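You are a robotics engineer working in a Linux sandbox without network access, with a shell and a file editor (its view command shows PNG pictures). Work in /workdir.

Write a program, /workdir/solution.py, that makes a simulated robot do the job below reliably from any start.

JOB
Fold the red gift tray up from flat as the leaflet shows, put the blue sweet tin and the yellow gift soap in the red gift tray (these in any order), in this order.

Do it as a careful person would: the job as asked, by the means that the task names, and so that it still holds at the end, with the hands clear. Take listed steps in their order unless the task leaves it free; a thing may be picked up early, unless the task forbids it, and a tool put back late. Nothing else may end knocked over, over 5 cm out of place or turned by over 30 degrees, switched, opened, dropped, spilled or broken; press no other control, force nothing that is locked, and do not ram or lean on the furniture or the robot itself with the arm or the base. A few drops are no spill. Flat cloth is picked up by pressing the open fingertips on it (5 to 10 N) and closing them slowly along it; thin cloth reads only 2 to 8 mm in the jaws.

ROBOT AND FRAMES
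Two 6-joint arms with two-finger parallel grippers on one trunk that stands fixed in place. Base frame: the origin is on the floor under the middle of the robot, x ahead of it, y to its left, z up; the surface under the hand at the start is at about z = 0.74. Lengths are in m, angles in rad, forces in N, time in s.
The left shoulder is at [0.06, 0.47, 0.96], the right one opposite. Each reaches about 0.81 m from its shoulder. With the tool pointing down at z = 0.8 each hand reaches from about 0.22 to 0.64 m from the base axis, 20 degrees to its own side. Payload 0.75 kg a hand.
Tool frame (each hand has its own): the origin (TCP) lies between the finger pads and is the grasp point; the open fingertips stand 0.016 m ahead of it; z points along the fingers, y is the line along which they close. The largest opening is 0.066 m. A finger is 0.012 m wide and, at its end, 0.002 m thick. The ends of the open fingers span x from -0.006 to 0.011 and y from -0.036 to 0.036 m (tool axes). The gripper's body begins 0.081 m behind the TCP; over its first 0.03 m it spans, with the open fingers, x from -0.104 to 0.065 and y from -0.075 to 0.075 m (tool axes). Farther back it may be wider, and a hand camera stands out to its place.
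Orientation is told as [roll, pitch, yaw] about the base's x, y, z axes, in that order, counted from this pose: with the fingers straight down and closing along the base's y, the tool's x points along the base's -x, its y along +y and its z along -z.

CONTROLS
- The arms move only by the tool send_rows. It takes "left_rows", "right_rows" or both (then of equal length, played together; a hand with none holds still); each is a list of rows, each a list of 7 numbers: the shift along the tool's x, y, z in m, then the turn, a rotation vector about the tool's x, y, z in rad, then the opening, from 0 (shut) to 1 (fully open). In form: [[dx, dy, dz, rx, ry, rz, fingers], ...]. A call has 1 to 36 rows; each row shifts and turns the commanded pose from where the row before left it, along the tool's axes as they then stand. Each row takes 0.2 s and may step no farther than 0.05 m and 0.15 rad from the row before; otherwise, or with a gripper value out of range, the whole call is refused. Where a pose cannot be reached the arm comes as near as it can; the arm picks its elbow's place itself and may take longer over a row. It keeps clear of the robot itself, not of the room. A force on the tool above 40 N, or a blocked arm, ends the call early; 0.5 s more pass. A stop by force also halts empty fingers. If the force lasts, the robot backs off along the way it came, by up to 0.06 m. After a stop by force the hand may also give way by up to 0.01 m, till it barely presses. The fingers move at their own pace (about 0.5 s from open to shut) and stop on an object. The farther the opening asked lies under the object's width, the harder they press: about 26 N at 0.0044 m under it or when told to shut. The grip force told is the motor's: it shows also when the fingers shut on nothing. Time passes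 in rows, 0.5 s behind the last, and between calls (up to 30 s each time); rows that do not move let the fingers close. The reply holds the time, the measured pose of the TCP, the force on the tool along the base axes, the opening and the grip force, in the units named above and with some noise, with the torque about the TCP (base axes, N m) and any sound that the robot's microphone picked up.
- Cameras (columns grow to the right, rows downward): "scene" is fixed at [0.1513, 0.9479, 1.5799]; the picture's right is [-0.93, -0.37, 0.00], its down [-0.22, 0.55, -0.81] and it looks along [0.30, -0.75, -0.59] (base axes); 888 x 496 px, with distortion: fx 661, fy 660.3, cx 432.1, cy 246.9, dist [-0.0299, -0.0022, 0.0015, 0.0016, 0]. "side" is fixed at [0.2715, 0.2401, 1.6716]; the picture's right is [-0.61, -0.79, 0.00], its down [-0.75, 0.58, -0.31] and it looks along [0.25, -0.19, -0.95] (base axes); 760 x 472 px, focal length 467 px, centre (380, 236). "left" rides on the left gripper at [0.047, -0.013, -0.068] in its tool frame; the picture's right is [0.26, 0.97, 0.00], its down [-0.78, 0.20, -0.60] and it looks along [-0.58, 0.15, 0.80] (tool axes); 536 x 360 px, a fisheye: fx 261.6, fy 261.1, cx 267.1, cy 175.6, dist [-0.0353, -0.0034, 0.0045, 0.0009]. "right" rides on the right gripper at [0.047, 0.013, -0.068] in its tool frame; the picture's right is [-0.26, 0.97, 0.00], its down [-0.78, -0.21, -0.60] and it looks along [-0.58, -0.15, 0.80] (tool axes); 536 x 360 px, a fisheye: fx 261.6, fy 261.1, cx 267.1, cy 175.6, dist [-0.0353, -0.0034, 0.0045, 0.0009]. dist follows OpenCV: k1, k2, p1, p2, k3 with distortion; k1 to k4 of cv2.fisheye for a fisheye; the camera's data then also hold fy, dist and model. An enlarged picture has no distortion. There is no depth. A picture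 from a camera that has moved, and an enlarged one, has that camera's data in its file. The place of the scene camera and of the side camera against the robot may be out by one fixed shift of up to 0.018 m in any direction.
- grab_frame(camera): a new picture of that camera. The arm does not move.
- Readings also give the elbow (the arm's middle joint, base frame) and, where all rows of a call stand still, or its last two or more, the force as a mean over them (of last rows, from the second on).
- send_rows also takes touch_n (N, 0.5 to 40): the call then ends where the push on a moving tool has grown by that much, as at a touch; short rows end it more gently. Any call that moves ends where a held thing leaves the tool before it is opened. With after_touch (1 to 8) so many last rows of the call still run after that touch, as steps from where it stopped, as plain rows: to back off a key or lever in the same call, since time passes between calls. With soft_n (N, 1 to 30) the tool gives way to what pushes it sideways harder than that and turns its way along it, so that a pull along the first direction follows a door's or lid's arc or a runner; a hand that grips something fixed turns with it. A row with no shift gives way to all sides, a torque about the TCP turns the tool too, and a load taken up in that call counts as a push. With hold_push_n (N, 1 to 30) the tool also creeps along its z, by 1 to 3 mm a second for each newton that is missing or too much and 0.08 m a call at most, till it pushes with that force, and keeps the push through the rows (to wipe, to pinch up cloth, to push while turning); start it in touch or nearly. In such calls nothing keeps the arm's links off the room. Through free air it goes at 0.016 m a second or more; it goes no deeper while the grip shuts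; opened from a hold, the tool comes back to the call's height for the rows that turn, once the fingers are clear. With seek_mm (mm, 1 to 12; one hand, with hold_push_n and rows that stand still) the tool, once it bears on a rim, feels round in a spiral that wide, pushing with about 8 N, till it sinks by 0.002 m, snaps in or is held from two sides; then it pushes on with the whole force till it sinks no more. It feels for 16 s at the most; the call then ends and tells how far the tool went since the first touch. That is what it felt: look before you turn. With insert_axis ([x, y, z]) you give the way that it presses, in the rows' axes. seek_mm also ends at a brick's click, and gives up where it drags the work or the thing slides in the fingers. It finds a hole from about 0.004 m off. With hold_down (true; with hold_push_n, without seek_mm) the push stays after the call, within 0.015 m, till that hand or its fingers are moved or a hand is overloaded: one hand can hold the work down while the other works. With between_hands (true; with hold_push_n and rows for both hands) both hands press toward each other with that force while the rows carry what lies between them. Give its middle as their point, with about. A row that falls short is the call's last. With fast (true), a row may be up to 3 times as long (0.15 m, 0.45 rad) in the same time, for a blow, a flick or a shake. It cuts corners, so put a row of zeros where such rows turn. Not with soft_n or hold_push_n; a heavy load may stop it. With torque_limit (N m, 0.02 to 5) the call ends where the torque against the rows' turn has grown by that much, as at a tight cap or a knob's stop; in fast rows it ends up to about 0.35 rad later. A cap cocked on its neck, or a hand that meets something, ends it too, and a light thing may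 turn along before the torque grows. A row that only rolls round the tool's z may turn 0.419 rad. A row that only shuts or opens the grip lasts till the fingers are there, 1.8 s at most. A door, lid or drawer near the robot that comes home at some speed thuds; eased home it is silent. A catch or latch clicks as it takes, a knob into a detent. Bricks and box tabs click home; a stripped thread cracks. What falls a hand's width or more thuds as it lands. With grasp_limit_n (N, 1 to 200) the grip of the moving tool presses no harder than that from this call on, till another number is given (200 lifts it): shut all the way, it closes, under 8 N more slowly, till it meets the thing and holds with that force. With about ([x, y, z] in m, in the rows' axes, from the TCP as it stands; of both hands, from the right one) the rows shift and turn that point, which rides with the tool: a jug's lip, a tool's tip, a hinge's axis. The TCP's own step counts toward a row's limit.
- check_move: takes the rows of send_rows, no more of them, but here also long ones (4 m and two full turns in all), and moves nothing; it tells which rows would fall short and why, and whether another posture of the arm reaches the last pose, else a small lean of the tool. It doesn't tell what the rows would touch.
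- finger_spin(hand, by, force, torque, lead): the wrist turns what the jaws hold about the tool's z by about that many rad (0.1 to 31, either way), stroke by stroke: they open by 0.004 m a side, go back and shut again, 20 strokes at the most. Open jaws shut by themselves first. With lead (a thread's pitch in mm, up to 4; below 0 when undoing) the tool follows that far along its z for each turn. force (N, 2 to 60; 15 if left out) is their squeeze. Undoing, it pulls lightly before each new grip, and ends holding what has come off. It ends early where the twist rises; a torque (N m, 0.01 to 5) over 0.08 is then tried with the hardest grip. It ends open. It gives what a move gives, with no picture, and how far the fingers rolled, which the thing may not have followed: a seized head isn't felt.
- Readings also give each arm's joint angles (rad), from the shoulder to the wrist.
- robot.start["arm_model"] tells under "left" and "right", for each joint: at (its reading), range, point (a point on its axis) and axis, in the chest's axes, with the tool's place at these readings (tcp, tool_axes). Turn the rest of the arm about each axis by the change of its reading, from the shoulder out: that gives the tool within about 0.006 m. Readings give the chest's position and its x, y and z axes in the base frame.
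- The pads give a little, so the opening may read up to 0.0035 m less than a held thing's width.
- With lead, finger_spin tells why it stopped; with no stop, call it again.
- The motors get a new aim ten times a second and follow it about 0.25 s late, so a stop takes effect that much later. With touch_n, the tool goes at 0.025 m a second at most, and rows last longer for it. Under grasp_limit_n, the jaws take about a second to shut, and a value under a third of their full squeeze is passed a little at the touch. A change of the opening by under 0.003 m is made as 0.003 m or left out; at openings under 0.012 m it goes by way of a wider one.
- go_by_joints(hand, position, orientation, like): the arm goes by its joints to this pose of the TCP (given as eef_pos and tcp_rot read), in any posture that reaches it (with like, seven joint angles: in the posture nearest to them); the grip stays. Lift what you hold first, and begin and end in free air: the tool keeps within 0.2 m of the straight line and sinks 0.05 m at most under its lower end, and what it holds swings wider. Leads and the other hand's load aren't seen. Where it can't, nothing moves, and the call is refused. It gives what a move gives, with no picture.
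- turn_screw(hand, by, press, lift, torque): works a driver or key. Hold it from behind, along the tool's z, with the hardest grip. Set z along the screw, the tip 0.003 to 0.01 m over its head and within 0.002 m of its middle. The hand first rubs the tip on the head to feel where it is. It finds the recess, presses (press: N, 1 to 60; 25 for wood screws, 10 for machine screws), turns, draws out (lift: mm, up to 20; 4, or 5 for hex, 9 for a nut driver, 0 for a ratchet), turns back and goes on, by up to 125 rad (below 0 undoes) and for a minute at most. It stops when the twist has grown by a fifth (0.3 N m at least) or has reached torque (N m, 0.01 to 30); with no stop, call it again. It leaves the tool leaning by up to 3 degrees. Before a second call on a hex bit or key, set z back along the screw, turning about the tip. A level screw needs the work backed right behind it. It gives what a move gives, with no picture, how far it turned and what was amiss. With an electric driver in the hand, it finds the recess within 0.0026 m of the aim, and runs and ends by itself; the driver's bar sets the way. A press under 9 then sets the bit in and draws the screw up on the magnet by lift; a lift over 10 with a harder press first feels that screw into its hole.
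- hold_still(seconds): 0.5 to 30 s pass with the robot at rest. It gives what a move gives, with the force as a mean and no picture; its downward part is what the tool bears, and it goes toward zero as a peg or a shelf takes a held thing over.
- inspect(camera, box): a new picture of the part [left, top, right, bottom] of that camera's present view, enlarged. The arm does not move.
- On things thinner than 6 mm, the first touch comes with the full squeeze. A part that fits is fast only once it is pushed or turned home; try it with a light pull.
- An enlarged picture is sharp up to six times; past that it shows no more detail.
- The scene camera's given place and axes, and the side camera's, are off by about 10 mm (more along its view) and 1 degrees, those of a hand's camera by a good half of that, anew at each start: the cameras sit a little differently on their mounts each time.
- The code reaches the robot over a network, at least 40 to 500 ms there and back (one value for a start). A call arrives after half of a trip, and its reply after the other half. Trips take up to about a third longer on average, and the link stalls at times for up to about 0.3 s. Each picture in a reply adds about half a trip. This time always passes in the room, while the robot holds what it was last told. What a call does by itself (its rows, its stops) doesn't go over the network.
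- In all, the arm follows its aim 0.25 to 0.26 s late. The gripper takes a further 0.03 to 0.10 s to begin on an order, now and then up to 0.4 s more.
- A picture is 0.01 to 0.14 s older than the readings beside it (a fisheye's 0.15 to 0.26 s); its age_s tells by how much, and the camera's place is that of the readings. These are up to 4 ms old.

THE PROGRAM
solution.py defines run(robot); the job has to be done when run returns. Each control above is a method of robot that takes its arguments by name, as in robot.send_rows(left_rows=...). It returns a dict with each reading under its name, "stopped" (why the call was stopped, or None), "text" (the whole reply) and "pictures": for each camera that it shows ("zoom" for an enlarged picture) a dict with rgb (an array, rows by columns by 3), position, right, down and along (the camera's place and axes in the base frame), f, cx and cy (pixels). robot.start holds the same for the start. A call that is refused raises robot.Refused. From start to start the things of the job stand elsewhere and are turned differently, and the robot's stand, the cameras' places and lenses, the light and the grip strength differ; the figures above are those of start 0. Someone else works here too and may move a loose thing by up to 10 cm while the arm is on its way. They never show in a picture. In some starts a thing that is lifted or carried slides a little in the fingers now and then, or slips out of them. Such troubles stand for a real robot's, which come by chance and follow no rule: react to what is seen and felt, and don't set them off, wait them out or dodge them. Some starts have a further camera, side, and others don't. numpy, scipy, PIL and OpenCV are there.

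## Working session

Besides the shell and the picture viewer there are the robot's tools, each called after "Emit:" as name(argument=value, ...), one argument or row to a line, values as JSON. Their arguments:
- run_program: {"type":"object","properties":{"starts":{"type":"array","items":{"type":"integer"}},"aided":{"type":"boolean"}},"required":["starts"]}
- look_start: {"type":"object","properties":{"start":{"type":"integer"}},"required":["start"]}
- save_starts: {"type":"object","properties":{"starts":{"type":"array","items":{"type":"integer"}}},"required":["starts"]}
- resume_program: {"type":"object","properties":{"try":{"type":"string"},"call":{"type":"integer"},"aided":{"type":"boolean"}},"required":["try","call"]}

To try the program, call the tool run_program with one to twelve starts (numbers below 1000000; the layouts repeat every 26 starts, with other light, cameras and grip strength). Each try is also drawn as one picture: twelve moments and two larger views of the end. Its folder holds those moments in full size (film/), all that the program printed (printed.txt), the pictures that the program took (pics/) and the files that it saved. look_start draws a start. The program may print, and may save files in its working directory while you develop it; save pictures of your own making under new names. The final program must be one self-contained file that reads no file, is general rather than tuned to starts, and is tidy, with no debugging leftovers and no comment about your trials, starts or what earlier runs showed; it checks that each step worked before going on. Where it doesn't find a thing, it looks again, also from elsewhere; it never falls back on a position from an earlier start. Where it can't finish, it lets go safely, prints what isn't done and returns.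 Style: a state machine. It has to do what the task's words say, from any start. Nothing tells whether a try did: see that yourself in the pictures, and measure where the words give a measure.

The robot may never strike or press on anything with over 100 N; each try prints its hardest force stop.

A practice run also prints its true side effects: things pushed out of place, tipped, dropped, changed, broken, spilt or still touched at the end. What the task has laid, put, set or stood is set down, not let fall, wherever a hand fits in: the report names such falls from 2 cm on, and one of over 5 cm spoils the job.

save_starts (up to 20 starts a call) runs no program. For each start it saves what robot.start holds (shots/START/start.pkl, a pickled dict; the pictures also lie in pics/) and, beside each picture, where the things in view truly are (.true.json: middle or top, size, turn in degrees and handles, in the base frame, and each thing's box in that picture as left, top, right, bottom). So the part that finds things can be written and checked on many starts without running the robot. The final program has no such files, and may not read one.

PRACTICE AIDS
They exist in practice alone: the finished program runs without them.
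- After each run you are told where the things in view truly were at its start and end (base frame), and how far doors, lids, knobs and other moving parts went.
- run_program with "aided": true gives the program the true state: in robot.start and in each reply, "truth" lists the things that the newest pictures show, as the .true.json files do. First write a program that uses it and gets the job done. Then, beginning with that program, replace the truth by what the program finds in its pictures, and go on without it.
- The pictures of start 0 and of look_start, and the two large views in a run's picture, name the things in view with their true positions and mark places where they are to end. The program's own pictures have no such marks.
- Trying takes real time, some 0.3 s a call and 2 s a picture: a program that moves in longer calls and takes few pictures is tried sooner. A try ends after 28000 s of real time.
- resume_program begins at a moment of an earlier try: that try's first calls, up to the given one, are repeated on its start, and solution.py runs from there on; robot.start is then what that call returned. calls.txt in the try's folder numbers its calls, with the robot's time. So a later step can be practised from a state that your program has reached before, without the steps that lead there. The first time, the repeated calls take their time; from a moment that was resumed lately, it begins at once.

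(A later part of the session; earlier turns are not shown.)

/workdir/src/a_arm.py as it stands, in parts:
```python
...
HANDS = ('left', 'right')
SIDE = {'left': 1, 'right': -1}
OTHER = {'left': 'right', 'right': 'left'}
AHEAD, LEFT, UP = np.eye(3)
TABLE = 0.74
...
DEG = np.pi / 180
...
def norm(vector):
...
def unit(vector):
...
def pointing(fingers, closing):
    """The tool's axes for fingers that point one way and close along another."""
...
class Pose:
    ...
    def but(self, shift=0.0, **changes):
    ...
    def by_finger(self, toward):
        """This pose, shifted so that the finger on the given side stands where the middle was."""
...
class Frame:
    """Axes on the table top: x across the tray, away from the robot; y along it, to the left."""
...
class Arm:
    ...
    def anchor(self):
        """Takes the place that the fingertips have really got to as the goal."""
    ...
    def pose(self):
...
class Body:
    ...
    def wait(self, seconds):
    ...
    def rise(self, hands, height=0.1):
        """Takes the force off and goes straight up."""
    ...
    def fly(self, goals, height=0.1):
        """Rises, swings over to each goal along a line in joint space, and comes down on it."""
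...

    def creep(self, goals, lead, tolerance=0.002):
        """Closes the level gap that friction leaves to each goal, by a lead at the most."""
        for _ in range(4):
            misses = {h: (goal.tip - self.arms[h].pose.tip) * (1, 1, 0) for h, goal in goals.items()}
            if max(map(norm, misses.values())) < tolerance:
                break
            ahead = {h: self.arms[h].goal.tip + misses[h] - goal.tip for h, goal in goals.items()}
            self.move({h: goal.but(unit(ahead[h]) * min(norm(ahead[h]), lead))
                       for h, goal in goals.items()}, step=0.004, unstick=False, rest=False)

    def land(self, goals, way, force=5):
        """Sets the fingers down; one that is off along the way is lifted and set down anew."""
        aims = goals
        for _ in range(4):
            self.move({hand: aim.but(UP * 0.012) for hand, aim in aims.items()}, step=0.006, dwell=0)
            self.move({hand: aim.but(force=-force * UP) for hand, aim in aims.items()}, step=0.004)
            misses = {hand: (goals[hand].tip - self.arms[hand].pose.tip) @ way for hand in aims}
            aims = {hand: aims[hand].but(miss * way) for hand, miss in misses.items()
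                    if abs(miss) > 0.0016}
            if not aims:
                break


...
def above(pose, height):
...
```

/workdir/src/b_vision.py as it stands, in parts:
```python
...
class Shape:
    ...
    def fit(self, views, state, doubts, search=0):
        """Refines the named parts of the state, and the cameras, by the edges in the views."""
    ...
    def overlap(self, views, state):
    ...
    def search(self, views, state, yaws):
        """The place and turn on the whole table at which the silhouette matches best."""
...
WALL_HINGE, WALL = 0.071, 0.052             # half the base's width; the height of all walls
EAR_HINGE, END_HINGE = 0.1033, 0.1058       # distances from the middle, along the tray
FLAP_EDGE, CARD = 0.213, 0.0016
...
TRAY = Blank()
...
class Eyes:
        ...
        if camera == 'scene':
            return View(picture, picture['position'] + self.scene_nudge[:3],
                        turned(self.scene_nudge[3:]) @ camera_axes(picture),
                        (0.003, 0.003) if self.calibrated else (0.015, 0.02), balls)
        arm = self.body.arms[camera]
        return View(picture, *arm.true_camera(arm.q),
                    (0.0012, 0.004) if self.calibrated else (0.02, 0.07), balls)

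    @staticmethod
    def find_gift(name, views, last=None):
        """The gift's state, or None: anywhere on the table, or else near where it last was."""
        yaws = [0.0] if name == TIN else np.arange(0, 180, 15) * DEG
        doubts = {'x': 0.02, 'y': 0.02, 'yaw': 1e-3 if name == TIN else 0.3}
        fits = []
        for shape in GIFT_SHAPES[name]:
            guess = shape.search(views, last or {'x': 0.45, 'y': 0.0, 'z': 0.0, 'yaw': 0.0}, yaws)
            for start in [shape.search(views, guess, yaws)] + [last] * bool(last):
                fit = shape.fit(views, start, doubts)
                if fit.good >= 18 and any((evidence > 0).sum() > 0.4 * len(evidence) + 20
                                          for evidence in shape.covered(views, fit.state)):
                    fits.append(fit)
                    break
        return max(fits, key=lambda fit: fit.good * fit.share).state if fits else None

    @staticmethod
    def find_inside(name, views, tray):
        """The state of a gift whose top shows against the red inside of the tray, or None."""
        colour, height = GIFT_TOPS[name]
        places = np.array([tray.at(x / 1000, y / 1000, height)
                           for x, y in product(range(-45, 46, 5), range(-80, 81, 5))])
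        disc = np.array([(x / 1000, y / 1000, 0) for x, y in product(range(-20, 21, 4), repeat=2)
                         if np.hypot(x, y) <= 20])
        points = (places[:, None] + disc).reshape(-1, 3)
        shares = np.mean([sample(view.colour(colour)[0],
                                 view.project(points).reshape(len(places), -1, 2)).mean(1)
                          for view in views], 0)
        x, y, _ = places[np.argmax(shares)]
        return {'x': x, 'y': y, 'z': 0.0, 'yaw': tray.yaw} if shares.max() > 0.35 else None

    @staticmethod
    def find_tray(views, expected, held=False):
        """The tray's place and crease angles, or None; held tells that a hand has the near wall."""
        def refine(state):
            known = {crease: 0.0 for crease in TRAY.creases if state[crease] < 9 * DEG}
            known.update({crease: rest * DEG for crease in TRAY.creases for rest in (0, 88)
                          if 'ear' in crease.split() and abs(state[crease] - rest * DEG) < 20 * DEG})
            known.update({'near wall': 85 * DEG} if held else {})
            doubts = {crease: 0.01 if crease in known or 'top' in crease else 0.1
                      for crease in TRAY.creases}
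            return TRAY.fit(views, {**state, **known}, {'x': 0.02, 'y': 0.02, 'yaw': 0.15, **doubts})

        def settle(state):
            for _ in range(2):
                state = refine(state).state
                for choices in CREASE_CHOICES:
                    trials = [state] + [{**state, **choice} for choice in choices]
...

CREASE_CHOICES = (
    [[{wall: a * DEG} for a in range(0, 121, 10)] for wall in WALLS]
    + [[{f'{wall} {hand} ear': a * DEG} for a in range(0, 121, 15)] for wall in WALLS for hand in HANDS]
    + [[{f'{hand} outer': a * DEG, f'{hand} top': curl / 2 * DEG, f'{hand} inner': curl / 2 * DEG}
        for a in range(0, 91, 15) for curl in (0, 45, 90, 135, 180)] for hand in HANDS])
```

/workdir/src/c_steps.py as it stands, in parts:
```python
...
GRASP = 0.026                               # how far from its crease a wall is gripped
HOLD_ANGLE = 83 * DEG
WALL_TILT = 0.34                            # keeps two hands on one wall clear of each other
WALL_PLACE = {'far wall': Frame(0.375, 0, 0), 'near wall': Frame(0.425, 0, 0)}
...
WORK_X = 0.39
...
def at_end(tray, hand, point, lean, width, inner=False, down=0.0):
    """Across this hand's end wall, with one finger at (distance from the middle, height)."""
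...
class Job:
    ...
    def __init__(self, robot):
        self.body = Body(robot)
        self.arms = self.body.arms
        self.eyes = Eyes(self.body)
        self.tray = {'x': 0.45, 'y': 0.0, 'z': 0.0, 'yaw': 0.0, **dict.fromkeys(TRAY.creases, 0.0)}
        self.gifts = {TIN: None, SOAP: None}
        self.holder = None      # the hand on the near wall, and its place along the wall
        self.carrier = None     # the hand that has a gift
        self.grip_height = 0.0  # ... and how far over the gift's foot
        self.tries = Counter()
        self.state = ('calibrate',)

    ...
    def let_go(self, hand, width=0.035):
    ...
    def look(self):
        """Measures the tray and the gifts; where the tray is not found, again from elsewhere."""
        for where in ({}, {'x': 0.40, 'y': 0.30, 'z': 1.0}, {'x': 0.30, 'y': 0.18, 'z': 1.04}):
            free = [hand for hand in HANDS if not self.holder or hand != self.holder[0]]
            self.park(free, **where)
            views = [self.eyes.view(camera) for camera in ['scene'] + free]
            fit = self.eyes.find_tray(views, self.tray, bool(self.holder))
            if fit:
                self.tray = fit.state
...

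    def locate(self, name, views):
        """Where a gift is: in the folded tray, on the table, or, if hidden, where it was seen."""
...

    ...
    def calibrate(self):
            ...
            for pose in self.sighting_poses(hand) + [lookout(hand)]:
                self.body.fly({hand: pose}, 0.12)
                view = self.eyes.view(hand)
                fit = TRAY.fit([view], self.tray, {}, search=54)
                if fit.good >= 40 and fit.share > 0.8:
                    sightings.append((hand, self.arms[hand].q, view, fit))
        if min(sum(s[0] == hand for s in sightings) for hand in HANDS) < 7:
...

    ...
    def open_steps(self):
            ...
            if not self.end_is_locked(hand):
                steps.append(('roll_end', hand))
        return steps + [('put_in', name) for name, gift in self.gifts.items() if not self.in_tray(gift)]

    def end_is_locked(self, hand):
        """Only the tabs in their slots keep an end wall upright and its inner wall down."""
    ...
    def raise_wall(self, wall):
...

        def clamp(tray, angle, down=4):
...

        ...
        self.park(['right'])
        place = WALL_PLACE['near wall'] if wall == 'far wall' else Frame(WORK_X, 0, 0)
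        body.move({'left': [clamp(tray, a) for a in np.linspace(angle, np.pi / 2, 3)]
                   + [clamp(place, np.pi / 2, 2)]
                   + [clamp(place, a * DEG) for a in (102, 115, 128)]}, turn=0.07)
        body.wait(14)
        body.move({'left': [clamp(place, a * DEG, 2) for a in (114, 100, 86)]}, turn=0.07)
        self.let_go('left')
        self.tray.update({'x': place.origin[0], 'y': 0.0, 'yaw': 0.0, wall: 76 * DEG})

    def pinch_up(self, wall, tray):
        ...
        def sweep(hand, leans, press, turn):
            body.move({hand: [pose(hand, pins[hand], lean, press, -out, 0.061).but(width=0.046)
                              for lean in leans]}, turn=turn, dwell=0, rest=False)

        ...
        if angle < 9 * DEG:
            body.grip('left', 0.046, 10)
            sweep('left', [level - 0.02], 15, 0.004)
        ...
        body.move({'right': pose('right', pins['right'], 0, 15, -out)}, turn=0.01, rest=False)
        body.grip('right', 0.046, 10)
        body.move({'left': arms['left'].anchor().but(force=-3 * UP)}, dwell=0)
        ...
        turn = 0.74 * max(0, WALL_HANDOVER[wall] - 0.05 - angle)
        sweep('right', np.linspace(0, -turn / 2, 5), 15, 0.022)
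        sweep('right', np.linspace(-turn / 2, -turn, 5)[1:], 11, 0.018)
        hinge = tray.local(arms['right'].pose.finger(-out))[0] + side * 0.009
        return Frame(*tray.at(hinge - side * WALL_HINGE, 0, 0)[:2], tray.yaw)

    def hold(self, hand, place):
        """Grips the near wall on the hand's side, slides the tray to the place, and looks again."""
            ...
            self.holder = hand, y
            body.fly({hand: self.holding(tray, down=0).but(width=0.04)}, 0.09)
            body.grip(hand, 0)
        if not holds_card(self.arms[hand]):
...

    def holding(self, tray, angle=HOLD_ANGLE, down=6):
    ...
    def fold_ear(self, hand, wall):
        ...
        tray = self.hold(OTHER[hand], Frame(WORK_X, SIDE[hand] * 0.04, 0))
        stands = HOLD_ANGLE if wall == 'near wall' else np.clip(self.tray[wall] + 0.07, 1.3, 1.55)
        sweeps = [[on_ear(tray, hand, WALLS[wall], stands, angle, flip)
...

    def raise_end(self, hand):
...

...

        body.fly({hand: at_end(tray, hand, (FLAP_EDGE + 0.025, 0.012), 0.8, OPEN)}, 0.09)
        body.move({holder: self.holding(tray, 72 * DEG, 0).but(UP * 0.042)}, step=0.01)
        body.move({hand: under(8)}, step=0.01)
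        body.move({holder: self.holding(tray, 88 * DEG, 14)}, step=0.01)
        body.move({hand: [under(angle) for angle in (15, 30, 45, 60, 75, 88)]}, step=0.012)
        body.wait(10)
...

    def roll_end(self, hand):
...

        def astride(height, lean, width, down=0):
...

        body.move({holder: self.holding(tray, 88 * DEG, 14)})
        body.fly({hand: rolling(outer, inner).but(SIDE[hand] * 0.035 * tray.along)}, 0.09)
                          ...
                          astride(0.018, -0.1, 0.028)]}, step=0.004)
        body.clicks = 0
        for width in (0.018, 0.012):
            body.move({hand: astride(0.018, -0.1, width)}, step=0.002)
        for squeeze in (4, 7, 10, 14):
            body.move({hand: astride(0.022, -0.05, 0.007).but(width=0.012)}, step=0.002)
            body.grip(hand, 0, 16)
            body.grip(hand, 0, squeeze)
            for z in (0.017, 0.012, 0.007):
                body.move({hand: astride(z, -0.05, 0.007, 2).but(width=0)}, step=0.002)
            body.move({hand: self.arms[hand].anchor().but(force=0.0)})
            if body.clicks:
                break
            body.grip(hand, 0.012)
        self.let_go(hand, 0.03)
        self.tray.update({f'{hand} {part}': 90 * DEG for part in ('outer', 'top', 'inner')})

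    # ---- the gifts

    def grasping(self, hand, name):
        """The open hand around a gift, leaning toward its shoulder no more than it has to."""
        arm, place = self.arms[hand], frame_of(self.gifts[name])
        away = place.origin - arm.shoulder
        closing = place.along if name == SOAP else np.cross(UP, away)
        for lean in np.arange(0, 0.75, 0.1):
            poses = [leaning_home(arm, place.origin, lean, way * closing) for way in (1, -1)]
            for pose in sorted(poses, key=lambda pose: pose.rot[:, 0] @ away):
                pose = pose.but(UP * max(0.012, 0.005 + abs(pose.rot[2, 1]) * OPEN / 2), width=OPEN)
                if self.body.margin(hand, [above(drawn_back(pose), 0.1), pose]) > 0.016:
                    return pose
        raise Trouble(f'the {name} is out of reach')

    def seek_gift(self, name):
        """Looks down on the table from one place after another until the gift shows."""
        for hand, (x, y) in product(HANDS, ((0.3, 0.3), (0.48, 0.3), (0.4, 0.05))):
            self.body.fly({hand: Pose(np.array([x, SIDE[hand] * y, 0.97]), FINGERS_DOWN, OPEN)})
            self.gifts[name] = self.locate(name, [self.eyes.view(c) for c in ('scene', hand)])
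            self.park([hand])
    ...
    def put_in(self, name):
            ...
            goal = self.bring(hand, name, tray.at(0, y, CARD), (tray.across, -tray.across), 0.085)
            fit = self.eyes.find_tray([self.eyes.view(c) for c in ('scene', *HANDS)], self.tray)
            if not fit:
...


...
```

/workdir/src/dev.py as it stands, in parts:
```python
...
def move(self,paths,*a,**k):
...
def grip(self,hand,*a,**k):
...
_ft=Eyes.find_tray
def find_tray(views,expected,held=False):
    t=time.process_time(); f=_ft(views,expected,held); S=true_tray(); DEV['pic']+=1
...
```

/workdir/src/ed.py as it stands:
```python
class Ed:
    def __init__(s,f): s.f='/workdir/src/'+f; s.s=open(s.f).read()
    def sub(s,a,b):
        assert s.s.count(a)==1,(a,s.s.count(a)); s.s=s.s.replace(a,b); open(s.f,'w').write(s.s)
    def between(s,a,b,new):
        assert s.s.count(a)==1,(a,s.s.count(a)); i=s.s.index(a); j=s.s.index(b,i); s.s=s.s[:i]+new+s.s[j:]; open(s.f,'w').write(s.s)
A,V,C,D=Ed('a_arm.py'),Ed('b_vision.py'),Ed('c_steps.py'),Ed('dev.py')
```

Emit:
resume_program(
  try="065_start8",
  call=229,
  aided=true,
)

```text
start 8: the program ran to its end; ended at 734 s after 46 calls; force stops 0; side effects: gift tray back is still touched; picture: runs/067_start8/film.png
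truly, at the start (base frame, m): red gift tray middle [0.419, 0.028, 0.741], turned 112.0 degrees; blue sweet tin middle [0.679, 0.221, 0.76], turned 138.0 degrees; red gift tray inside top [0.416, 0.026, 0.742], turned 112.0 degrees; yellow gift soap middle [0.561, -0.246, 0.756], turned -50.0 degrees; watch pillow middle [0.43, 0.695, 0.758], turned -90.0 degrees; ring pad middle [0.43, 0.605, 0.758], turned -90.0 degrees; lantern panel middle [0.609, -0.74, 0.796], turned -90.0 degrees; lantern panel middle [0.646, -0.74, 0.796], turned -90.0 degrees; teal box lid middle [0.575, 0.65, 0.763], turned -90.0 degrees; battery candle middle [0.62, -0.61, 0.768], turned -90.0 degrees; lantern panel middle [0.683, -0.74, 0.796], turned -90.0 degrees; panel rack middle [0.665, -0.74, 0.752], turned -90.0 degrees
truly, at the end (base frame, m): red gift tray middle [0.39, 0.026, 0.741], turned 90.0 degrees; blue sweet tin middle [0.679, 0.221, 0.76], turned 138.0 degrees; red gift tray inside top [0.386, 0.026, 0.742], turned 90.0 degrees; yellow gift soap middle [0.504, -0.342, 0.756], turned 0.0 degrees; red gift tray left back ear middle [0.35, -0.079, 0.767], turned to 87.4 degrees (shut 90.0, open 0.0); red gift tray right inner wall middle [0.39, 0.141, 0.797], turned to 74.8 degrees (shut 90.0, open 0.0); red gift tray back wall middle [0.318, 0.026, 0.767], turned to 87.5 degrees (shut 90.0, open 0.0); red gift tray right wall top middle [0.39, 0.164, 0.784], turned to 30.6 degrees (shut 90.0, open 0.0); red gift tray right back ear middle [0.35, 0.13, 0.767], turned to 88.9 degrees (shut 90.0, open 0.0); red gift tray right outer wall middle [0.39, 0.148, 0.762], turned to 52.0 degrees (shut 90.0, open 0.0); red gift tray right front ear middle [0.435, 0.131, 0.772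], turned to 86.7 degrees (shut 90.0, open 0.0); red gift tray left outer wall middle [0.391, -0.106, 0.741], turned to 0.1 degrees (shut 90.0, open 0.0); red gift tray left front ear middle [0.436, -0.078, 0.772], turned to 87.6 degrees (shut 90.0, open 0.0); red gift tray left wall top middle [0.391, -0.134, 0.741], turned to -0.1 degrees (shut 90.0, open 0.0); red gift tray left inner wall middle [0.391, -0.162, 0.741], turned to 0.1 degrees (shut 90.0, open 0.0); red gift tray front wall middle [0.467, 0.026, 0.766], turned to 77.4 degrees (shut 90.0, open 0.0)
truly, parts that move: red gift tray right inner wall turns from 90 (shut) to 0 (open) degrees: 0 at the start, 0 to 127.1 on the way, 74.8 at the end; red gift tray right wall top turns from 90 (shut) to 0 (open) degrees: 0 at the start, -0.1 to 55.1 on the way, 30.6 at the end; red gift tray right outer wall turns from 90 (shut) to 0 (open) degrees: 0 at the start, 0 to 90.5 on the way, 52 at the end; red gift tray right front ear turns from 90 (shut) to 0 (open) degrees: 0 at the start, -1.6 to 150 on the way, 86.7 at the end; red gift tray left back ear turns from 90 (shut) to 0 (open) degrees: 0 at the start, -0.5 to 148.5 on the way, 87.4 at the end; red gift tray right back ear turns from 90 (shut) to 0 (open) degrees: 0 at the start, -0.3 to 148.9 on the way, 88.9 at the end; red gift tray left inner wall turns from 90 (shut) to 0 (open) degrees: 0 at the start, 0 to 0.2 on the way, 0.1 at the end; red gift tray left wall top turns from 90 (shut) to 0 (open) degrees: 0 at the start, -0.2 to 0 on the way, -0.1 at the end
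```

```bash
cd /workdir; W=200 ./le 066_start10 250 300; echo; W=200 ./le 067_start8 229 300; ls runs | tail -4
```

```text
250 hold:1237 (388,11,2) N83 F76 Lo44 |r -68,-58,25 e2,-3,-2 F4,8,11 w1.0
251 ro (387,10,2) N87 F76 Lo44 |r -65,-58,25 e1,-4,-2 F-4,-2,14 w1.0
252 ro fly (387,10,2) N88 F76 Lo44 |l 4,225,41 e-1,-2,3 F2,-1,-1 w62.9
 EXTRA 254 ['LOST']
255 ro (387,10,2) N88 F87 Lo90 Lt104 Li35 |l 6,95,26 e1,0,0 F6,-6,1 w25.9
256 ro (387,10,2) N88 F87 Lo90 Lt103 Li48 |l 6,95,17 e1,1,1 F5,-4,0 w27.0
 EXTRA 257 ['LOST']
258 ro (385,11,3) N88 F85 Lo89 Lt86 Li79 |l 8,101,15 e0,3,-2 F5,-5,-2 w18.4
259 ro (384,12,4) N88 F84 Lo89 Lt80 Li91 |l 10,102,15 e-2,2,-2 F-4,2,0 w13.0
 EXTRA 260 ['LOST']
261 ro (383,13,4) N88 F84 Lo89 Lt74 Li102 |l 11,104,19 e-2,3,-3 F-5,4,-1 w11.8
262 ro grip (384,12,3 z1/1) N88 F84 Lo90 Lt72 Li108 |l 9,104,20 e-1,2,-2 F-3,4,1 w5.8
263 ro grip (384,12,3 z1/1) N88 F84 Lo90 Lt73 Li108 |l 9,104,20 e-1,2,-2 F0,1,0 w6.2
264 ro (384,12,3) N88 F85 Lo90 Lt83 Li98 |l 11,105,18 e1,2,1 F-2,5,1 w6.4
265 ro (384,12,3) N88 F85 Lo90 Lt85 Li95 |l 12,104,15 e2,2,4 F-2,4,3 w6.2
 EXTRA 266 ['heard: click, click']
266 ro (384,11,3) N88 F86 Lo90 Lt87 Li93 |l 12,105,9 e2,2,3 F-2,4,1 w6.4
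267 ro (384,11,3) N88 F86 Lo90 Lt87 Li93 |l 12,105,10 e0,0,0 F1,-3,-1 w6.4
268 ro let_go (384,12,3) N88 F86 Lo90 Lt87 Li93 |l 12,104,10 e0,0,0 F1,-2,-2 w6.4
269 ro let_go (384,12,3) N88 F86 Lo90 Lt87 Li93 |l 13,105,9 e0,1,0 F4,-5,0 w30.4
270 ro let_go (384,12,3) N88 F86 Lo90 Lt87 Li93 |l 12,105,98 e0,1,-2 F0,1,-5 w30.4
stopped
[270 701s] END (384,12,3) N88 F86 Lo90 Lt87 Li93

230 hold:1237 (392,29,1) N83 F77 Lo45 |r -63,-59,27 e4,-1,0 F2,5,13 w1.0
231 ro (392,29,1) N87 F77 Lo45 |r -61,-59,27 e4,-1,0 F-1,2,18 w1.0
232 ro fly (392,29,1) N87 F77 Lo45 |l 11,223,39 e3,2,0 F0,0,1 w66.0
 EXTRA 233 ['LOST']
 EXTRA 234 ['LOST']
235 ro (392,27,1) N87 F82 Lo90 Lt27 Li111 |l 8,95,28 e0,2,3 F0,2,-1 w27.7
236 ro (393,26,0 z6/5) N91 F83 Lo90 Lt33 Li121 |l 6,96,20 e1,3,3 F0,4,-1 w27.4
 EXTRA 237 ['LOST']
238 ro (392,27,1 z1/1) N89 F83 Lo90 Lt37 Li127 |l 8,100,16 e0,3,-1 F1,-1,-3 w17.5
 EXTRA 239 ['LOST']
240 ro (391,27,1) N88 F84 Lo90 Lt46 Li125 |l 7,103,15 e-2,3,-2 F-1,1,0 w12.5
241 ro (390,27,1) N87 F84 Lo90 Lt45 Li126 |l 6,103,19 e-4,1,-3 F3,-5,-2 w11.9
242 ro grip (391,26,0) N88 F84 Lo90 Lt53 Li126 |l 5,106,19 e-2,2,-3 F6,-5,0 w5.6
243 ro grip (391,26,0) N88 F84 Lo90 Lt54 Li125 |l 5,106,19 e-2,2,-3 F-1,2,0 w5.9
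244 ro (391,26,0) N88 F84 Lo90 Lt55 Li125 |l 5,106,18 e-2,2,1 F-4,5,0 w5.9
245 ro (392,26,0) N88 F84 Lo90 Lt55 Li124 |l 6,105,17 e0,2,5 F1,0,6 w6.3
246 ro (392,26,0) N87 F84 Lo90 Lt55 Li124 |l 7,105,13 e0,2,7 F0,2,5 w6.3
247 ro (391,26,0) N87 F84 Lo90 Lt55 Li124 |l 7,106,13 e0,0,0 F10,-9,-1 w6.3
248 ro grip (391,26,0) N87 F84 Lo90 Lt50 Li124 |l 7,105,12 e0,-1,-1 F5,-6,0 w12.2
249 ro (391,26,0) N87 F84 Lo90 Lt48 Li123 |l 5,104,19 e-2,1,-3 F6,-7,-3 w12.5
250 ro grip (391,26,0) N87 F84 Lo90 Lt53 Li126 |l 6,105,19 e-2,2,-3 F4,-4,1 w5.3
251 ro grip (391,26,0) N87 F84 Lo90 Lt54 Li125 |l 6,105,19 e-2,2,-3 F4,-3,0 w5.9
252 ro (391,26,0) N87 F84 Lo90 Lt55 Li125 |l 6,105,19 e-2,2,2 F-2,0,1 w5.9
253 ro (391,26,0) N87 F84 Lo90 Lt55 Li124 |l 6,105,17 e-1,2,5 F-4,5,4 w5.9
254 ro (391,26,0) N87 F84 Lo90 Lt55 Li124 |l 7,105,15 e-1,2,8 F-6,6,8 w5.9
255 ro (391,26,0) N87 F84 Lo90 Lt55 Li124 |l 6,106,15 e0,0,0 F9,-9,0 w5.9
256 ro grip (391,26,0) N87 F84 Lo90 Lt50 Li124 |l 6,105,15 e0,-1,0 F4,-5,0 w11.9
257 ro (391,26,0) N87 F84 Lo90 Lt49 Li125 |l 4,105,18 e-3,2,-3 F4,-5,-4 w12.2
258 ro grip (391,26,0) N88 F84 Lo90 Lt54 Li126 |l 4,106,19 e-3,2,-3 F3,-2,0 w5.6
259 ro grip (391,26,0) N88 F84 Lo90 Lt54 Li125 |l 4,106,19 e-3,2,-3 F-1,0,1 w5.6
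260 ro (391,26,0) N88 F84 Lo90 Lt54 Li125 |l 4,106,19 e-3,2,2 F0,0,0 w5.6
261 ro (391,26,0) N88 F84 Lo90 Lt55 Li125 |l 5,106,19 e-2,2,7 F-9,9,3 w5.6
262 ro (391,26,0) N88 F84 Lo90 Lt55 Li124 |l 6,105,17 e-1,2,10 F-6,7,10 w5.9
263 ro (391,26,0) N88 F84 Lo90 Lt55 Li124 |l 6,105,17 e0,0,0 F4,-5,0 w5.6
264 ro grip (391,26,0) N88 F84 Lo90 Lt50 Li124 |l 6,105,17 e0,0,0 F4,-5,1 w11.9
265 ro (391,26,0) N88 F84 Lo90 Lt49 Li125 |l 4,105,18 e-3,2,-4 F6,-6,-3 w11.9
266 ro grip (391,26,0) N88 F84 Lo90 Lt53 Li126 |l 4,106,18 e-3,2,-3 F1,-1,0 w5.6
267 ro grip (391,26,0) N88 F84 Lo90 Lt54 Li126 |l 4,106,19 e-3,3,-3 F1,0,0 w5.6
268 ro (391,26,0) N88 F84 Lo90 Lt54 Li125 |l 4,106,19 e-3,2,2 F-3,4,0 w5.6
269 ro (391,26,0) N88 F84 Lo90 Lt55 Li125 |l 5,105,18 e-2,2,6 F-1,3,8 w5.6
270 ro (391,25,0) N88 F84 Lo90 Lt55 Li125 |l 6,105,18 e-1,1,11 F-4,4,14 w5.6
271 ro (391,26,0) N88 F84 Lo90 Lt55 Li124 |l 5,105,18 e-1,1,0 F1,1,1 w5.6
272 ro grip (391,26,0) N88 F84 Lo90 Lt49 Li124 |l 5,104,18 e-2,0,0 F-2,0,-2 w11.9
273 ro let_go (391,26,0) N88 F84 Lo90 Lt49 Li124 |l 5,104,18 e-2,0,0 F0,1,-2 w11.9
274 ro let_go (391,26,0) N88 F84 Lo89 Lt44 Li116 |l 4,104,18 e-2,0,1 F0,1,-2 w30.0
275 ro let_go (390,26,0) N88 F77 Lo52 Lt31 Li75 |l 4,104,95 e-3,0,-5 F0,0,-6 w29.7
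stopped
[275 734s] END (390,26,0) N88 F77 Lo52 Lt31 Li75
065_start2
065_start8
066_start10
067_start8
```

```bash
cd /workdir; W=170 ./le 065_start10 217 226; echo; W=210 ./le 065_start16 126 146 | sed 's/pinch_up:[0-9]* //; s/raise_wall:[0-9]* //'; echo;  W=210 ./le 065_start2 104 124| sed 's/pinch_up:[0-9]* //; s/raise_wall:[0-9]* //'; echo;  W=210 ./le 065_start8 90 112| sed 's/pinch_up:[0-9]* //; s/raise_wall:[0-9]* //'
```

```text
218 ra fly (389,23,1) N81 F77 |l 9,214,40 e2,-3,5 F2,0,1 w65.9
219 ra (387,21,2 z13/10) N62 F76 |r -72,-58,51 e0,-8,-17 F1,1,-5 w1.0
220 ra (387,21,2 z14/10) N62 F76 |l 15,165,38 e4,-3,3 F2,-1,1 w65.9
221 ra (386,20,2) N90 F76 |r -65,-58,26 e-1,-9,-1 F-8,-10,26 w1.0
222 ra (386,21,2) N90 F76 |l 13,88,109 e3,-1,4 F4,-3,0 w65.9
224 ra (387,22,2) N89 F76 |l 9,209,108 e-3,1,-2 F-3,0,-2 w65.9
225 look:1010 park (387,22,2) N89 F76 |l -78,232,185 e1,1,-5 F2,-2,-3 w65.9
[227 584s] SEEN (392,23,2) N84 F77 0.97 TRUE (387,22,2) N89 F76
[227 584s] STATE raise_end left

126 fly (360,1,4) |l 98,83,29 e1,2,-1 F-5,5,1 w65.9 |r 97,-76,27 e-1,-1,-2 F-9,-6,2 w65.6
127 land (360,1,4) |l 98,84,16 e2,2,-1 F-6,4,-1 w65.9 |r 98,-75,17 e0,-1,1 F-3,-2,2 w65.6
128 land (360,1,4) |l 98,84,4 e2,2,-1 F-4,4,10 w64.8 |r 98,-77,4 e0,-2,-1 F-8,-6,9 w64.8
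129 land (360,1,4) |l 93,86,5 e-1,4,-12 F-2,2,-4 w65.9
130 land (360,1,4) |l 97,82,4 e3,1,0 F-2,2,7 w65.1
131 (360,1,4) |l 97,84,2 e0,1,0 F-6,4,13 w65.9 |r 97,-77,2 e0,-1,0 F-9,-5,17 w65.6
132 grip (361,2,4) |l 97,83,2 e1,2,0 F-3,2,12 w56.2
133 sweep (361,2,4) |l 97,83,3 e3,2,0 F11,-10,11 w56.2
134 sweep (361,2,4) F6 |l 95,84,6 e2,2,0 F10,-9,12 w54.8
135 (361,2,4) F6 |r 97,-79,3 e0,-1,0 F7,4,16 w65.6
136 grip (360,2,4) F7 |r 95,-79,2 e-2,-1,-1 F0,0,17 w60.2
137 (360,1,5) F7 |l 101,85,6 e3,2,1 F-3,3,3 w47.5
138 (360,1,5) F7 |l 98,85,7 e0,2,-7 F3,-3,-2 w65.9
139 sweep (356,1,4) F26 |r 96,-79,14 e0,-2,-2 F6,3,18 w48.1
140 sweep (357,2,3) F10 |r 88,-78,20 e0,-2,-5 F2,0,12 w44.0
141 (357,2,3) F10 |l 91,72,27 e3,-1,2 F-9,5,1 w45.1
142 grip (357,2,3) F10 |l 91,72,27 e3,-1,2 F5,-3,-1 w0.0
143 let_go (358,3,3) F10 |r 88,-78,23 e1,1,3 F-1,-3,4 w46.2
144 let_go (357,3,3) F10 |r 93,-78,28 e5,1,8 F-1,-3,5 w64.8
145 let_go (355,2,2) F10 |r 91,-78,91 e-1,-1,-9 F-1,1,-6 w65.9
raise_wall far wall: the wall is not in the fingers
146 let_go_safely:992 <lambda> (355,2,2) F10 |r 92,-75,95 e1,3,4 F2,1,2 w65.9

104 fly (382,-7,2) |l 93,77,33 e1,0,3 F-9,6,0 w65.9 |r 96,-78,29 e3,1,0 F-1,-1,-1 w65.9
105 land (382,-7,2) |l 94,78,17 e1,1,1 F3,-1,1 w65.9 |r 96,-78,19 e3,1,2 F-2,-1,-1 w65.9
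106 land (382,-7,2) |l 93,79,4 e1,2,-1 F7,-3,7 w65.5 |r 95,-80,3 e2,0,-1 F1,1,4 w65.9
107 land (381,-7,2) |r 90,-84,4 e-3,-4,-12 F10,6,-4 w65.9
108 land (381,-7,2) |r 93,-82,3 e1,-3,-1 F0,0,9 w65.1
109 (381,-7,2) |l 93,80,2 e-1,0,0 F10,-7,14 w65.5 |r 93,-83,2 e0,-1,0 F-8,-5,14 w65.9
110 grip (381,-7,2) |l 92,80,2 e-2,1,0 F8,-7,14 w60.1
111 sweep (381,-7,2) |l 91,80,2 e-1,1,0 F15,-10,8 w60.1
112 sweep (381,-7,2) F7 |l 91,80,5 e-1,1,0 F13,-11,10 w60.1
113 (381,-7,2) F7 |r 93,-83,2 e0,-1,0 F11,7,16 w65.9
114 grip (381,-7,2) F7 |r 90,-83,2 e-3,-1,0 F5,3,16 w60.5
115 (380,-7,3) F7 |l 96,79,6 e2,1,1 F5,-3,-1 w51.5
116 (379,-8,3) F7 |l 95,80,11 e0,0,-2 F8,-7,-2 w65.9
117 sweep (378,-8,2) F31 |r 89,-84,14 e-2,-3,-1 F7,6,9 w52.6
118 sweep (374,-9,1) F11 |r 85,-79,20 e-4,-1,-5 F5,4,13 w44.9
119 (374,-9,1) F11 |l 85,73,25 e0,1,0 F-2,1,0 w45.2
120 grip (374,-9,1) F11 |l 85,72,26 e0,0,1 F-12,8,1 w0.0
121 let_go (374,-9,2) F11 |r 85,-80,22 e1,0,2 F1,-1,1 w46.4
122 let_go (373,-8,2) F11 |r 90,-81,28 e5,1,9 F2,0,4 w65.5
123 let_go (371,-9,1) F11 |r 87,-77,98 e-1,2,-2 F2,2,-5 w65.9
raise_wall far wall: the wall is not in the fingers
124 let_go_safely:992 <lambda> (371,-9,1) F11 |r 86,-77,99 e0,0,1 F1,0,0 w65.9

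90 fly (369,-1,1) |l 105,83,28 e0,3,-1 F-4,3,1 w66.0 |r 109,-81,27 e3,-5,-3 F-6,-5,0 w66.0
91 land (369,-1,1) |l 106,83,14 e1,3,-3 F2,-2,1 w66.0 |r 109,-81,18 e3,-4,1 F-9,-5,0 w66.0
92 land (369,-1,1) |l 106,84,4 e1,5,-1 F-12,9,9 w65.3 |r 108,-82,4 e2,-6,0 F-8,-5,7 w65.3
93 land (369,-1,1) |r 106,-83,4 e2,-7,-12 F2,1,-3 w66.0
94 land (369,-1,1) |r 108,-82,4 e4,-6,0 F-12,-10,6 w65.7
95 land (369,-1,1) |r 105,-84,4 e3,-7,-12 F8,5,-3 w66.0
96 land (369,-1,1) |r 107,-81,4 e5,-5,0 F-3,-2,10 w65.3
97 (369,-1,1) |l 107,86,2 e1,2,0 F1,-3,21 w66.0 |r 108,-83,3 e1,-1,0 F6,3,21 w66.0
98 grip (370,-1,1) |l 104,86,2 e-1,2,0 F0,-1,22 w58.7
99 sweep (370,-1,1) |l 104,86,3 e1,2,0 F7,-8,18 w58.7
100 sweep (370,-1,1) F7 |l 104,86,6 e1,2,0 F9,-9,15 w58.7
101 (370,-1,1) F7 |r 107,-83,4 e1,-2,0 F9,8,16 w66.0
102 grip (370,-1,1) F7 |r 104,-83,4 e-2,-2,0 F-1,3,18 w58.7
103 (369,-1,1) F7 |l 109,89,6 e4,3,0 F-4,3,5 w46.9
104 (369,-2,2) F7 |l 111,91,6 e4,6,-8 F4,-3,-2 w66.0
105 sweep (370,-1,0) F30 |r 106,-84,14 e3,-5,-1 F8,8,15 w48.5
106 sweep (370,-1,0) F53 |r 98,-84,23 e3,-4,-3 F3,2,16 w48.2
107 (370,-1,0) F53 |l 98,77,24 e2,4,-1 F-14,8,2 w44.9
108 grip (369,-2,0) F56 |l 99,78,24 e2,4,-1 F-8,5,4 w3.6
109 let_go (371,-3,1) F58 |r 97,-84,25 e2,-1,1 F1,2,1 w45.9
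110 let_go (371,-3,1) F59 |r 101,-84,29 e6,-1,6 F-1,2,4 w65.3
111 let_go (372,-3,1) F61 |r 96,-88,89 e2,-5,-11 F-1,0,-6 w66.0
112 park (372,-3,0) F62 |r -71,-248,186 e1,-1,-4 F6,6,0 w66.0
```

```bash
cd /workdir/src; nproc; cat tv4.py; cat > e.py <<'EOF'
from ed import *
# creep in chosen directions
A.between("    def creep(self, goals, lead, tolerance=0.002):","    def land(",'''    def creep(self, goals, lead, tolerance=0.002, axes=(1, 1, 0)):
        """Closes the gap that friction leaves to each goal along the axes, by a lead at most."""
        for _ in range(4):
            misses = {h: (goal.tip - self.arms[h].pose.tip) * axes for h, goal in goals.items()}
            if max(map(norm, misses.values())) < tolerance:
                break
            ahead = {h: self.arms[h].goal.tip + misses[h] - goal.tip for h, goal in goals.items()}
            self.move({h: goal.but(unit(ahead[h]) * min(norm(ahead[h]), lead))
                       for h, goal in goals.items()}, step=0.004, unstick=False, rest=False)

''')
C.sub("HOLD_ANGLE = 83 * DEG\n","HOLD_ANGLE = 86 * DEG\nFULL_LEAN = 128 * DEG                       # as far as a hand can take a long wall\nOVERFOLD = 145 * DEG                        # from here a long wall springs back to upright\n")
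C.sub("""                   + [clamp(place, a * DEG) for a in (102, 115, 128)]}, turn=0.07)
        body.wait(14)
        body.move({'left': [clamp(place, a * DEG, 2) for a in (114, 100, 86)]}, turn=0.07)
        self.let_go('left')
        self.tray.update({'x': place.origin[0], 'y': 0.0, 'yaw': 0.0, wall: 76 * DEG})
""","""                   + [clamp(place, a) for a in np.linspace(np.pi / 2, FULL_LEAN, 4)[1:]]}, turn=0.07)
        held = self.arms['left'].pose.tip
        foot = held - (held[2] - TABLE - CARD / 2) * (UP + out / np.tan(FULL_LEAN))

        def pushing(angle, width, down=0):
            tip = foot + GRASP * (out * np.cos(angle) + UP * np.sin(angle))
            return clamp(place, min(angle, FULL_LEAN), down).but(tip=tip, width=width).by_finger(out)

        body.move({'left': [pushing(FULL_LEAN, 0.013, 2).but(width=0), pushing(FULL_LEAN, 0.013, 2),
                            pushing(OVERFOLD, 0.018, 6)]}, step=0.003)
        body.wait(14)
        body.move({'left': [pushing(a * DEG, 0.018) for a in (128, 112, 96, 78)]}, turn=0.07)
        self.let_go('left', 0.03)
        self.tray.update({'x': place.origin[0], 'y': 0.0, 'yaw': 0.0, wall: HOLD_ANGLE})
""")
C.sub("""        place = WALL_PLACE['near wall'] if wall == 'far wall' else Frame(WORK_X, 0, 0)
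""","""        place = WALL_PLACE['near wall'] if wall == 'far wall' else Frame(WORK_X, 0, 0)
        out = side * place.across
""")
C.sub(".but(width=0.046)\n",".but(width=0.04)\n")
C.sub("body.grip('left', 0.046, 10)","body.grip('left', 0.04, 10)")
C.sub("body.grip('right', 0.046, 10)","body.grip('right', 0.04, 10)")
C.sub("""        sweep('right', np.linspace(0, -turn / 2, 5), 15, 0.022)
        sweep('right', np.linspace(-turn / 2, -turn, 5)[1:], 11, 0.018)
""","""        sweep('right', np.linspace(0, -turn / 2, 5), 15, 0.022)
        sweep('right', np.linspace(-turn / 2, -turn, 5)[1:], 14, 0.022)
""")
C.sub("np.clip(self.tray[wall] + 0.07, 1.3, 1.55)","np.clip(self.tray[wall], 1.3, HOLD_ANGLE)")
C.sub("""        body.move({holder: self.holding(tray, 72 * DEG, 0).but(UP * 0.042)}, step=0.01)
""","""        lifted = self.holding(tray, 83 * DEG, 0).but(UP * 0.042)
        body.move({holder: lifted}, step=0.01)
        body.creep({holder: lifted}, 0.025, 0.006, UP)
""")
C.sub("""        body.move({holder: self.holding(tray, 88 * DEG, 14)}, step=0.01)
""","""        body.move({holder: self.holding(tray, 89 * DEG, 12)}, step=0.01)
""")
C.sub("body.move({holder: self.holding(tray, 88 * DEG, 14)})","body.move({holder: self.holding(tray, 89 * DEG, 12)})")
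C.sub("""                self.body.fly({hand: pose}, 0.12)
                view""","""                try:
                    self.body.fly({hand: pose}, 0.12)
                except Trouble:
                    continue
                view""")
C.between("        body.clicks = 0\n","    # ---- the gifts",'''        body.clicks = 0
        for width in (0.018, 0.012):
            body.move({hand: astride(0.018, -0.1, width)}, step=0.002)
        for squeeze in (4, 7, 10):
            body.move({hand: astride(0.022, -0.05, 0.007).but(width=0.012)}, step=0.002)
            body.grip(hand, 0, 16)
            body.grip(hand, 0, squeeze)
            for down in (0, squeeze + 4):
                if not body.clicks:
                    body.move({hand: astride(0.009, -0.05, 0.007, down).but(width=0)}, step=0.002)
            body.move({hand: self.arms[hand].anchor().but(force=0.0)})
            if body.clicks:
                break
            body.grip(hand, 0.012)
        self.let_go(hand, 0.03)
        self.tray.update(end_state(hand, *(LOCKED if body.clicks else SPRUNG)))
        if body.clicks:
            self.clicked.add(hand)

    def press_rim(self, hand):
        """An end wall that stands but has not clicked is pressed home from above."""
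        body = self.body
        tray = self.hold(OTHER[hand], Frame(WORK_X, SIDE[hand] * 0.02, 0))
        on_rim = at_end(tray, hand, (END_HINGE - 0.003, WALL + 0.002), 0, 0)
        on_rim = on_rim.but(rot=pointing(-UP, SIDE[hand] * -tray.across))
        body.clicks = 0
        body.fly({hand: on_rim.but(UP * 0.015)})
        body.creep({hand: on_rim.but(UP * 0.015)}, 0.008)
        for press in (8, 14, 20):
            if not body.clicks:
                body.move({hand: self.arms[hand].goal.but(tip=on_rim.tip, force=-press * UP)}, step=0.004)
        body.rise([hand])
        if body.clicks:
            self.clicked.add(hand)

''')
C.sub("""        self.tries = Counter()
""","""        self.clicked = set()    # the ends whose tabs were heard to go home
        self.tries = Counter()
""")
C.sub("""                steps.append(('roll_end', hand))
""","""                steps.append(('roll_end', hand))
            elif hand not in self.clicked and self.tries['press_rim', hand] < 2:
                steps.append(('press_rim', hand))
""")
C.sub("fit = self.eyes.find_tray(views, self.tray, bool(self.holder))","fit = self.eyes.find_tray(views, self.tray, self.known_creases())")
C.sub("for c in ('scene', *HANDS)], self.tray)","for c in ('scene', *HANDS)], self.tray,\n                                      self.known_creases())")
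C.sub("""    def locate(self""",'''    def known_creases(self):
        """The creases that a hand or the tabs hold at a right angle."""
        return ['near wall'] * bool(self.holder) + [
            crease for crease in TRAY.creases for hand in self.clicked if hand in crease]

    def locate(self''')
V.between("    @staticmethod\n    def find_tray","CREASE_CHOICES = (",'''    @staticmethod
    def find_tray(views, expected, upright):
        """The tray's place and crease angles, or None; upright names creases that are known."""
        def refine(state):
            known = {crease: 0.0 for crease in TRAY.creases if state[crease] < 9 * DEG}
            known.update({crease: rest * DEG for crease in TRAY.creases for rest in (0, 88)
                          if 'ear' in crease.split() and abs(state[crease] - rest * DEG) < 20 * DEG})
            known.update(dict.fromkeys(upright, 89 * DEG))
            doubts = {crease: 0.01 if crease in known or crease.endswith(('top', 'inner')) else 0.1
                      for crease in TRAY.creases}
            return TRAY.fit(views, {**state, **known}, {'x': 0.02, 'y': 0.02, 'yaw': 0.15, **doubts})

        def choose(state):
            for choices in CREASE_CHOICES:
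                if not set(choices[0]) & set(upright):
                    trials = [state] + [{**state, **choice} for choice in choices]
                    scores = [TRAY.overlap(views, trial) - 2 * sum(
                        abs(trial[k] - state[k]) for k in choices[0]) / DEG for trial in trials]
                    state = trials[int(np.argmax(scores))]
            return state

        def settle(state):
            for _ in range(2):
                state = choose(refine(state).state)
            return refine(state)

        fits = [settle(expected)]
        if fits[0].share < 0.9 or fits[0].good < 150:
            fits.append(settle(TRAY.search(views, expected, np.arange(-85, 90, 5) * DEG)))
        best = max(fits, key=lambda fit: TRAY.overlap(views, fit.state))
        return best if best.share >= 0.7 and best.good >= 60 else None


def end_state(hand, outer, curl):
    return {f'{hand} outer': outer * DEG, f'{hand} top': curl / 2 * DEG,
            f'{hand} inner': curl / 2 * DEG}


LOCKED, SPRUNG = (90, 180), (52, 108)       # an end wall's angle and its curl, in degrees
''')
V.sub("""    + [[{f'{hand} outer': a * DEG, f'{hand} top': curl / 2 * DEG, f'{hand} inner': curl / 2 * DEG}
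        for a in range(0, 91, 15) for curl in (0, 45, 90, 135, 180)] for hand in HANDS])""","""    + [[end_state(hand, *end) for end in [*product(range(0, 61, 15), (0, 54, 108)), LOCKED]]
       for hand in HANDS])""")
D.sub("def find_tray(views,expected,held=False):","def find_tray(views,expected,held):")
EOF
python e.py
```

```text
2
import sys,pickle,glob,io,os
exec(''.join(open(f).read() for f in('a_arm.py','b_vision.py','b2_cal.py','c_steps.py')))
exec('\n'.join(l for l in open('dev.py').read().split('\n') if l.startswith(('AB=','def brief'))))
class U(pickle.Unpickler):
    def persistent_load(s,k): return globals().get(k)
def load(f):
    vs,exp,st,S,tr=pickle.load(open(f,'rb'))
    if len(vs[0])==4:
        s=pickle.load(open(os.path.dirname(f)+'/states.pkl','rb')); n=int(f[-8:-4])
        if n not in s: return None
        b=np.vstack([a.bulk() for a in U(io.BytesIO(s[n])).load()[0].arms.values()]); vs=[(*v,b) for v in vs]
    return [View({**l,'rgb':cv2.imdecode(l['rgb'],1)},*r) for l,*r in vs],exp,st,S,tr
def draw(views,st,out='/workdir/pics/a.png',col='red',size=330):
    rows=[]
    for v in views:
        c=TRAY.corners(st); px=v.project(c); m=(px.min(0)+px.max(0))/2; h=np.ptp(px,axis=0).max()/2+25; k=size/2/h
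        M=np.array([[k,0,-k*(m[0]-h)],[0,k,-k*(m[1]-h)]])
        a=cv2.warpAffine(v.lens['rgb'],M,(size,size),flags=cv2.INTER_CUBIC); e=cv2.warpAffine(((v.colour(col)[1]+1)*127).astype(np.uint8),M,(size,size)); e=np.dstack([e]*3)
        for l in TRAY.loops: cv2.polylines(e,[((px[l]-m+h)*k).astype(np.int32)],True,(0,160,255),1)
        rows.append(np.vstack([a,e]))
    cv2.imwrite(out,np.hstack(rows)[...,::-1])
def one(f):
    r=load(f)
    if not r: return
    views,exp,st,S,tr=r; fit=Eyes.find_tray(views,exp,exp.pop('held',False))
    if not fit: return f[8:]+' NONE'
    if not S: return f"{f[8:]} {brief(fit.state)} g{fit.good} {fit.share:.2f}"
    bad={AB[k]:round((fit.state[k]-S.get(k,0))/DEG) for k in AB if abs(fit.state[k]-S.get(k,0))>7.5*DEG}
    return f"{f[8:-4]} {bad} g{fit.good} {fit.share:.2f}" if bad or fit.share<0.9 else ''
if __name__=='__main__':
    if len(sys.argv)==2:
        views,exp,st,S,tr=load(sys.argv[1]); st=Eyes.find_tray(views,exp,exp.pop('held',False)).state; draw(views,st); print(brief(exp),'|',brief(st),'|',S and brief(S))
    else:
        import multiprocessing as mp; cv2.setNumThreads(1)
        r=[x for x in mp.Pool().map(one,sys.argv[1:]) if x is not None]; print(len(r)); print('\n'.join(x for x in r if x))
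```

```bash
cd /workdir/src; python - <<'EOF'
s=open('tv4.py').read()
s=s.replace("def one(f):","""def prep(exp,S):
    h=exp.pop('held',False)
    if isinstance(h,list): return exp,h
    up=['near wall']*bool(h)
    for hand in HANDS:
        if S and S.get(f'{hand} top',0)>86*DEG and S.get(f'{hand} outer',0)>86*DEG: up+=[c for c in TRAY.creases if hand in c]
        elif exp[f'{hand} inner']>20*DEG: exp.update(end_state(hand,*SPRUNG))
    return exp,up
def one(f):""").replace("exp,exp.pop('held',False))","*prep(exp,S))")
open('tv4.py','w').write(s)
EOF
time python tv4.py $(ls ../runs/065_start8/look02[5-8]* ../runs/065_start8/look03* ../runs/065_start2/look029* ../runs/065_start2/look03* ../runs/065_start10/look02[6-9]* ../runs/065_start16/look03[2-9]* ) $(ls ../runs/064_start1/look* | tail -7)
```

```text
38
065_start10/look0294 {'N': 9} g376 0.96
065_start16/look0332 {} g327 0.83
065_start16/look0342 {} g344 0.90
065_start16/look0372 {} g309 0.77
065_start16/look0395 {'Ro': -11} g279 0.77
065_start2/look0294 {'Lt': 23, 'Li': -20} g307 0.96
065_start2/look0297 {'N': 8, 'Lt': 23, 'Li': -20} g281 0.92
065_start2/look0313 {'LN': -16, 'Lt': 30} g318 0.94
065_start2/look0330 {'LN': -16, 'LF': -9, 'Lo': -10, 'Lt': 27} g299 0.91
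065_start2/look0337 {'LN': -15, 'LF': -9, 'Lo': -10, 'Lt': 26} g650 0.91
065_start2/look0342 {'LN': -15, 'LF': -8, 'Lt': 25} g330 0.96
065_start2/look0352 {'LN': -15, 'LF': -8, 'Lt': 25} g298 0.95
065_start8/look0251 {'Lt': 24, 'Li': -21} g290 0.95
065_start8/look0258 {'Lt': 24, 'Li': -20} g646 0.88
065_start8/look0263 {'Lo': -9, 'Lt': 24, 'Li': -21} g300 0.96
065_start8/look0273 {'Lo': -8, 'Lt': 25, 'Li': -17} g278 0.88
065_start8/look0280 {'Lt': 25, 'Li': -17} g695 0.87
065_start8/look0285 {'Lt': 25, 'Li': -17} g280 0.94
065_start8/look0303 {'LF': -30, 'RN': -44, 'Lt': 14} g612 0.89
065_start8/look0308 {'LF': -31, 'Lt': 15} g285 0.94
065_start8/look0325 {'LF': -30, 'Lt': 15, 'Li': -19} g688 0.89
065_start8/look0345 {'LF': -30, 'Lt': 15, 'Li': -11} g639 0.86
065_start8/look0350 {'Lt': 14, 'Li': -11} g279 0.94
065_start8/look0369 {'RF': -53, 'Lo': 9, 'Lt': 29, 'Li': -12} g629 0.77
064_start1/look0271 {} g322 0.90
064_start1/look0281 {'RN': -61, 'RF': -30} g279 0.92
064_start1/look0302 {'Ro': -34, 'Rt': -31, 'Ri': -40} g271 0.94
064_start1/look0320 {'N': 32, 'Lt': -31, 'Li': -40, 'Ro': -16, 'Rt': -31, 'Ri': -40} g316 0.95
real	0m33.436s
user	1m2.028s
sys	0m0.514s
```

```bash
cd /workdir/src; python tv4.py ../runs/064_start1/look0302.pkl
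```

```text
(393,-18,-0) N84 F86 LN88 LF88 RN88 RF88 Lo52 Lt54 Li54 Ro52 Rt54 Ri54 | (397,-14,-0) N89 F85 LN88 LF88 RN88 RF88 Lo87 Lt90 Li90 Ro55 Rt54 Ri54 | (394,-20,0) N87 F85 LN90 LF90 RN90 RF90 Lo90 Lt85 Li94 Ro90 Rt85 Ri94
```

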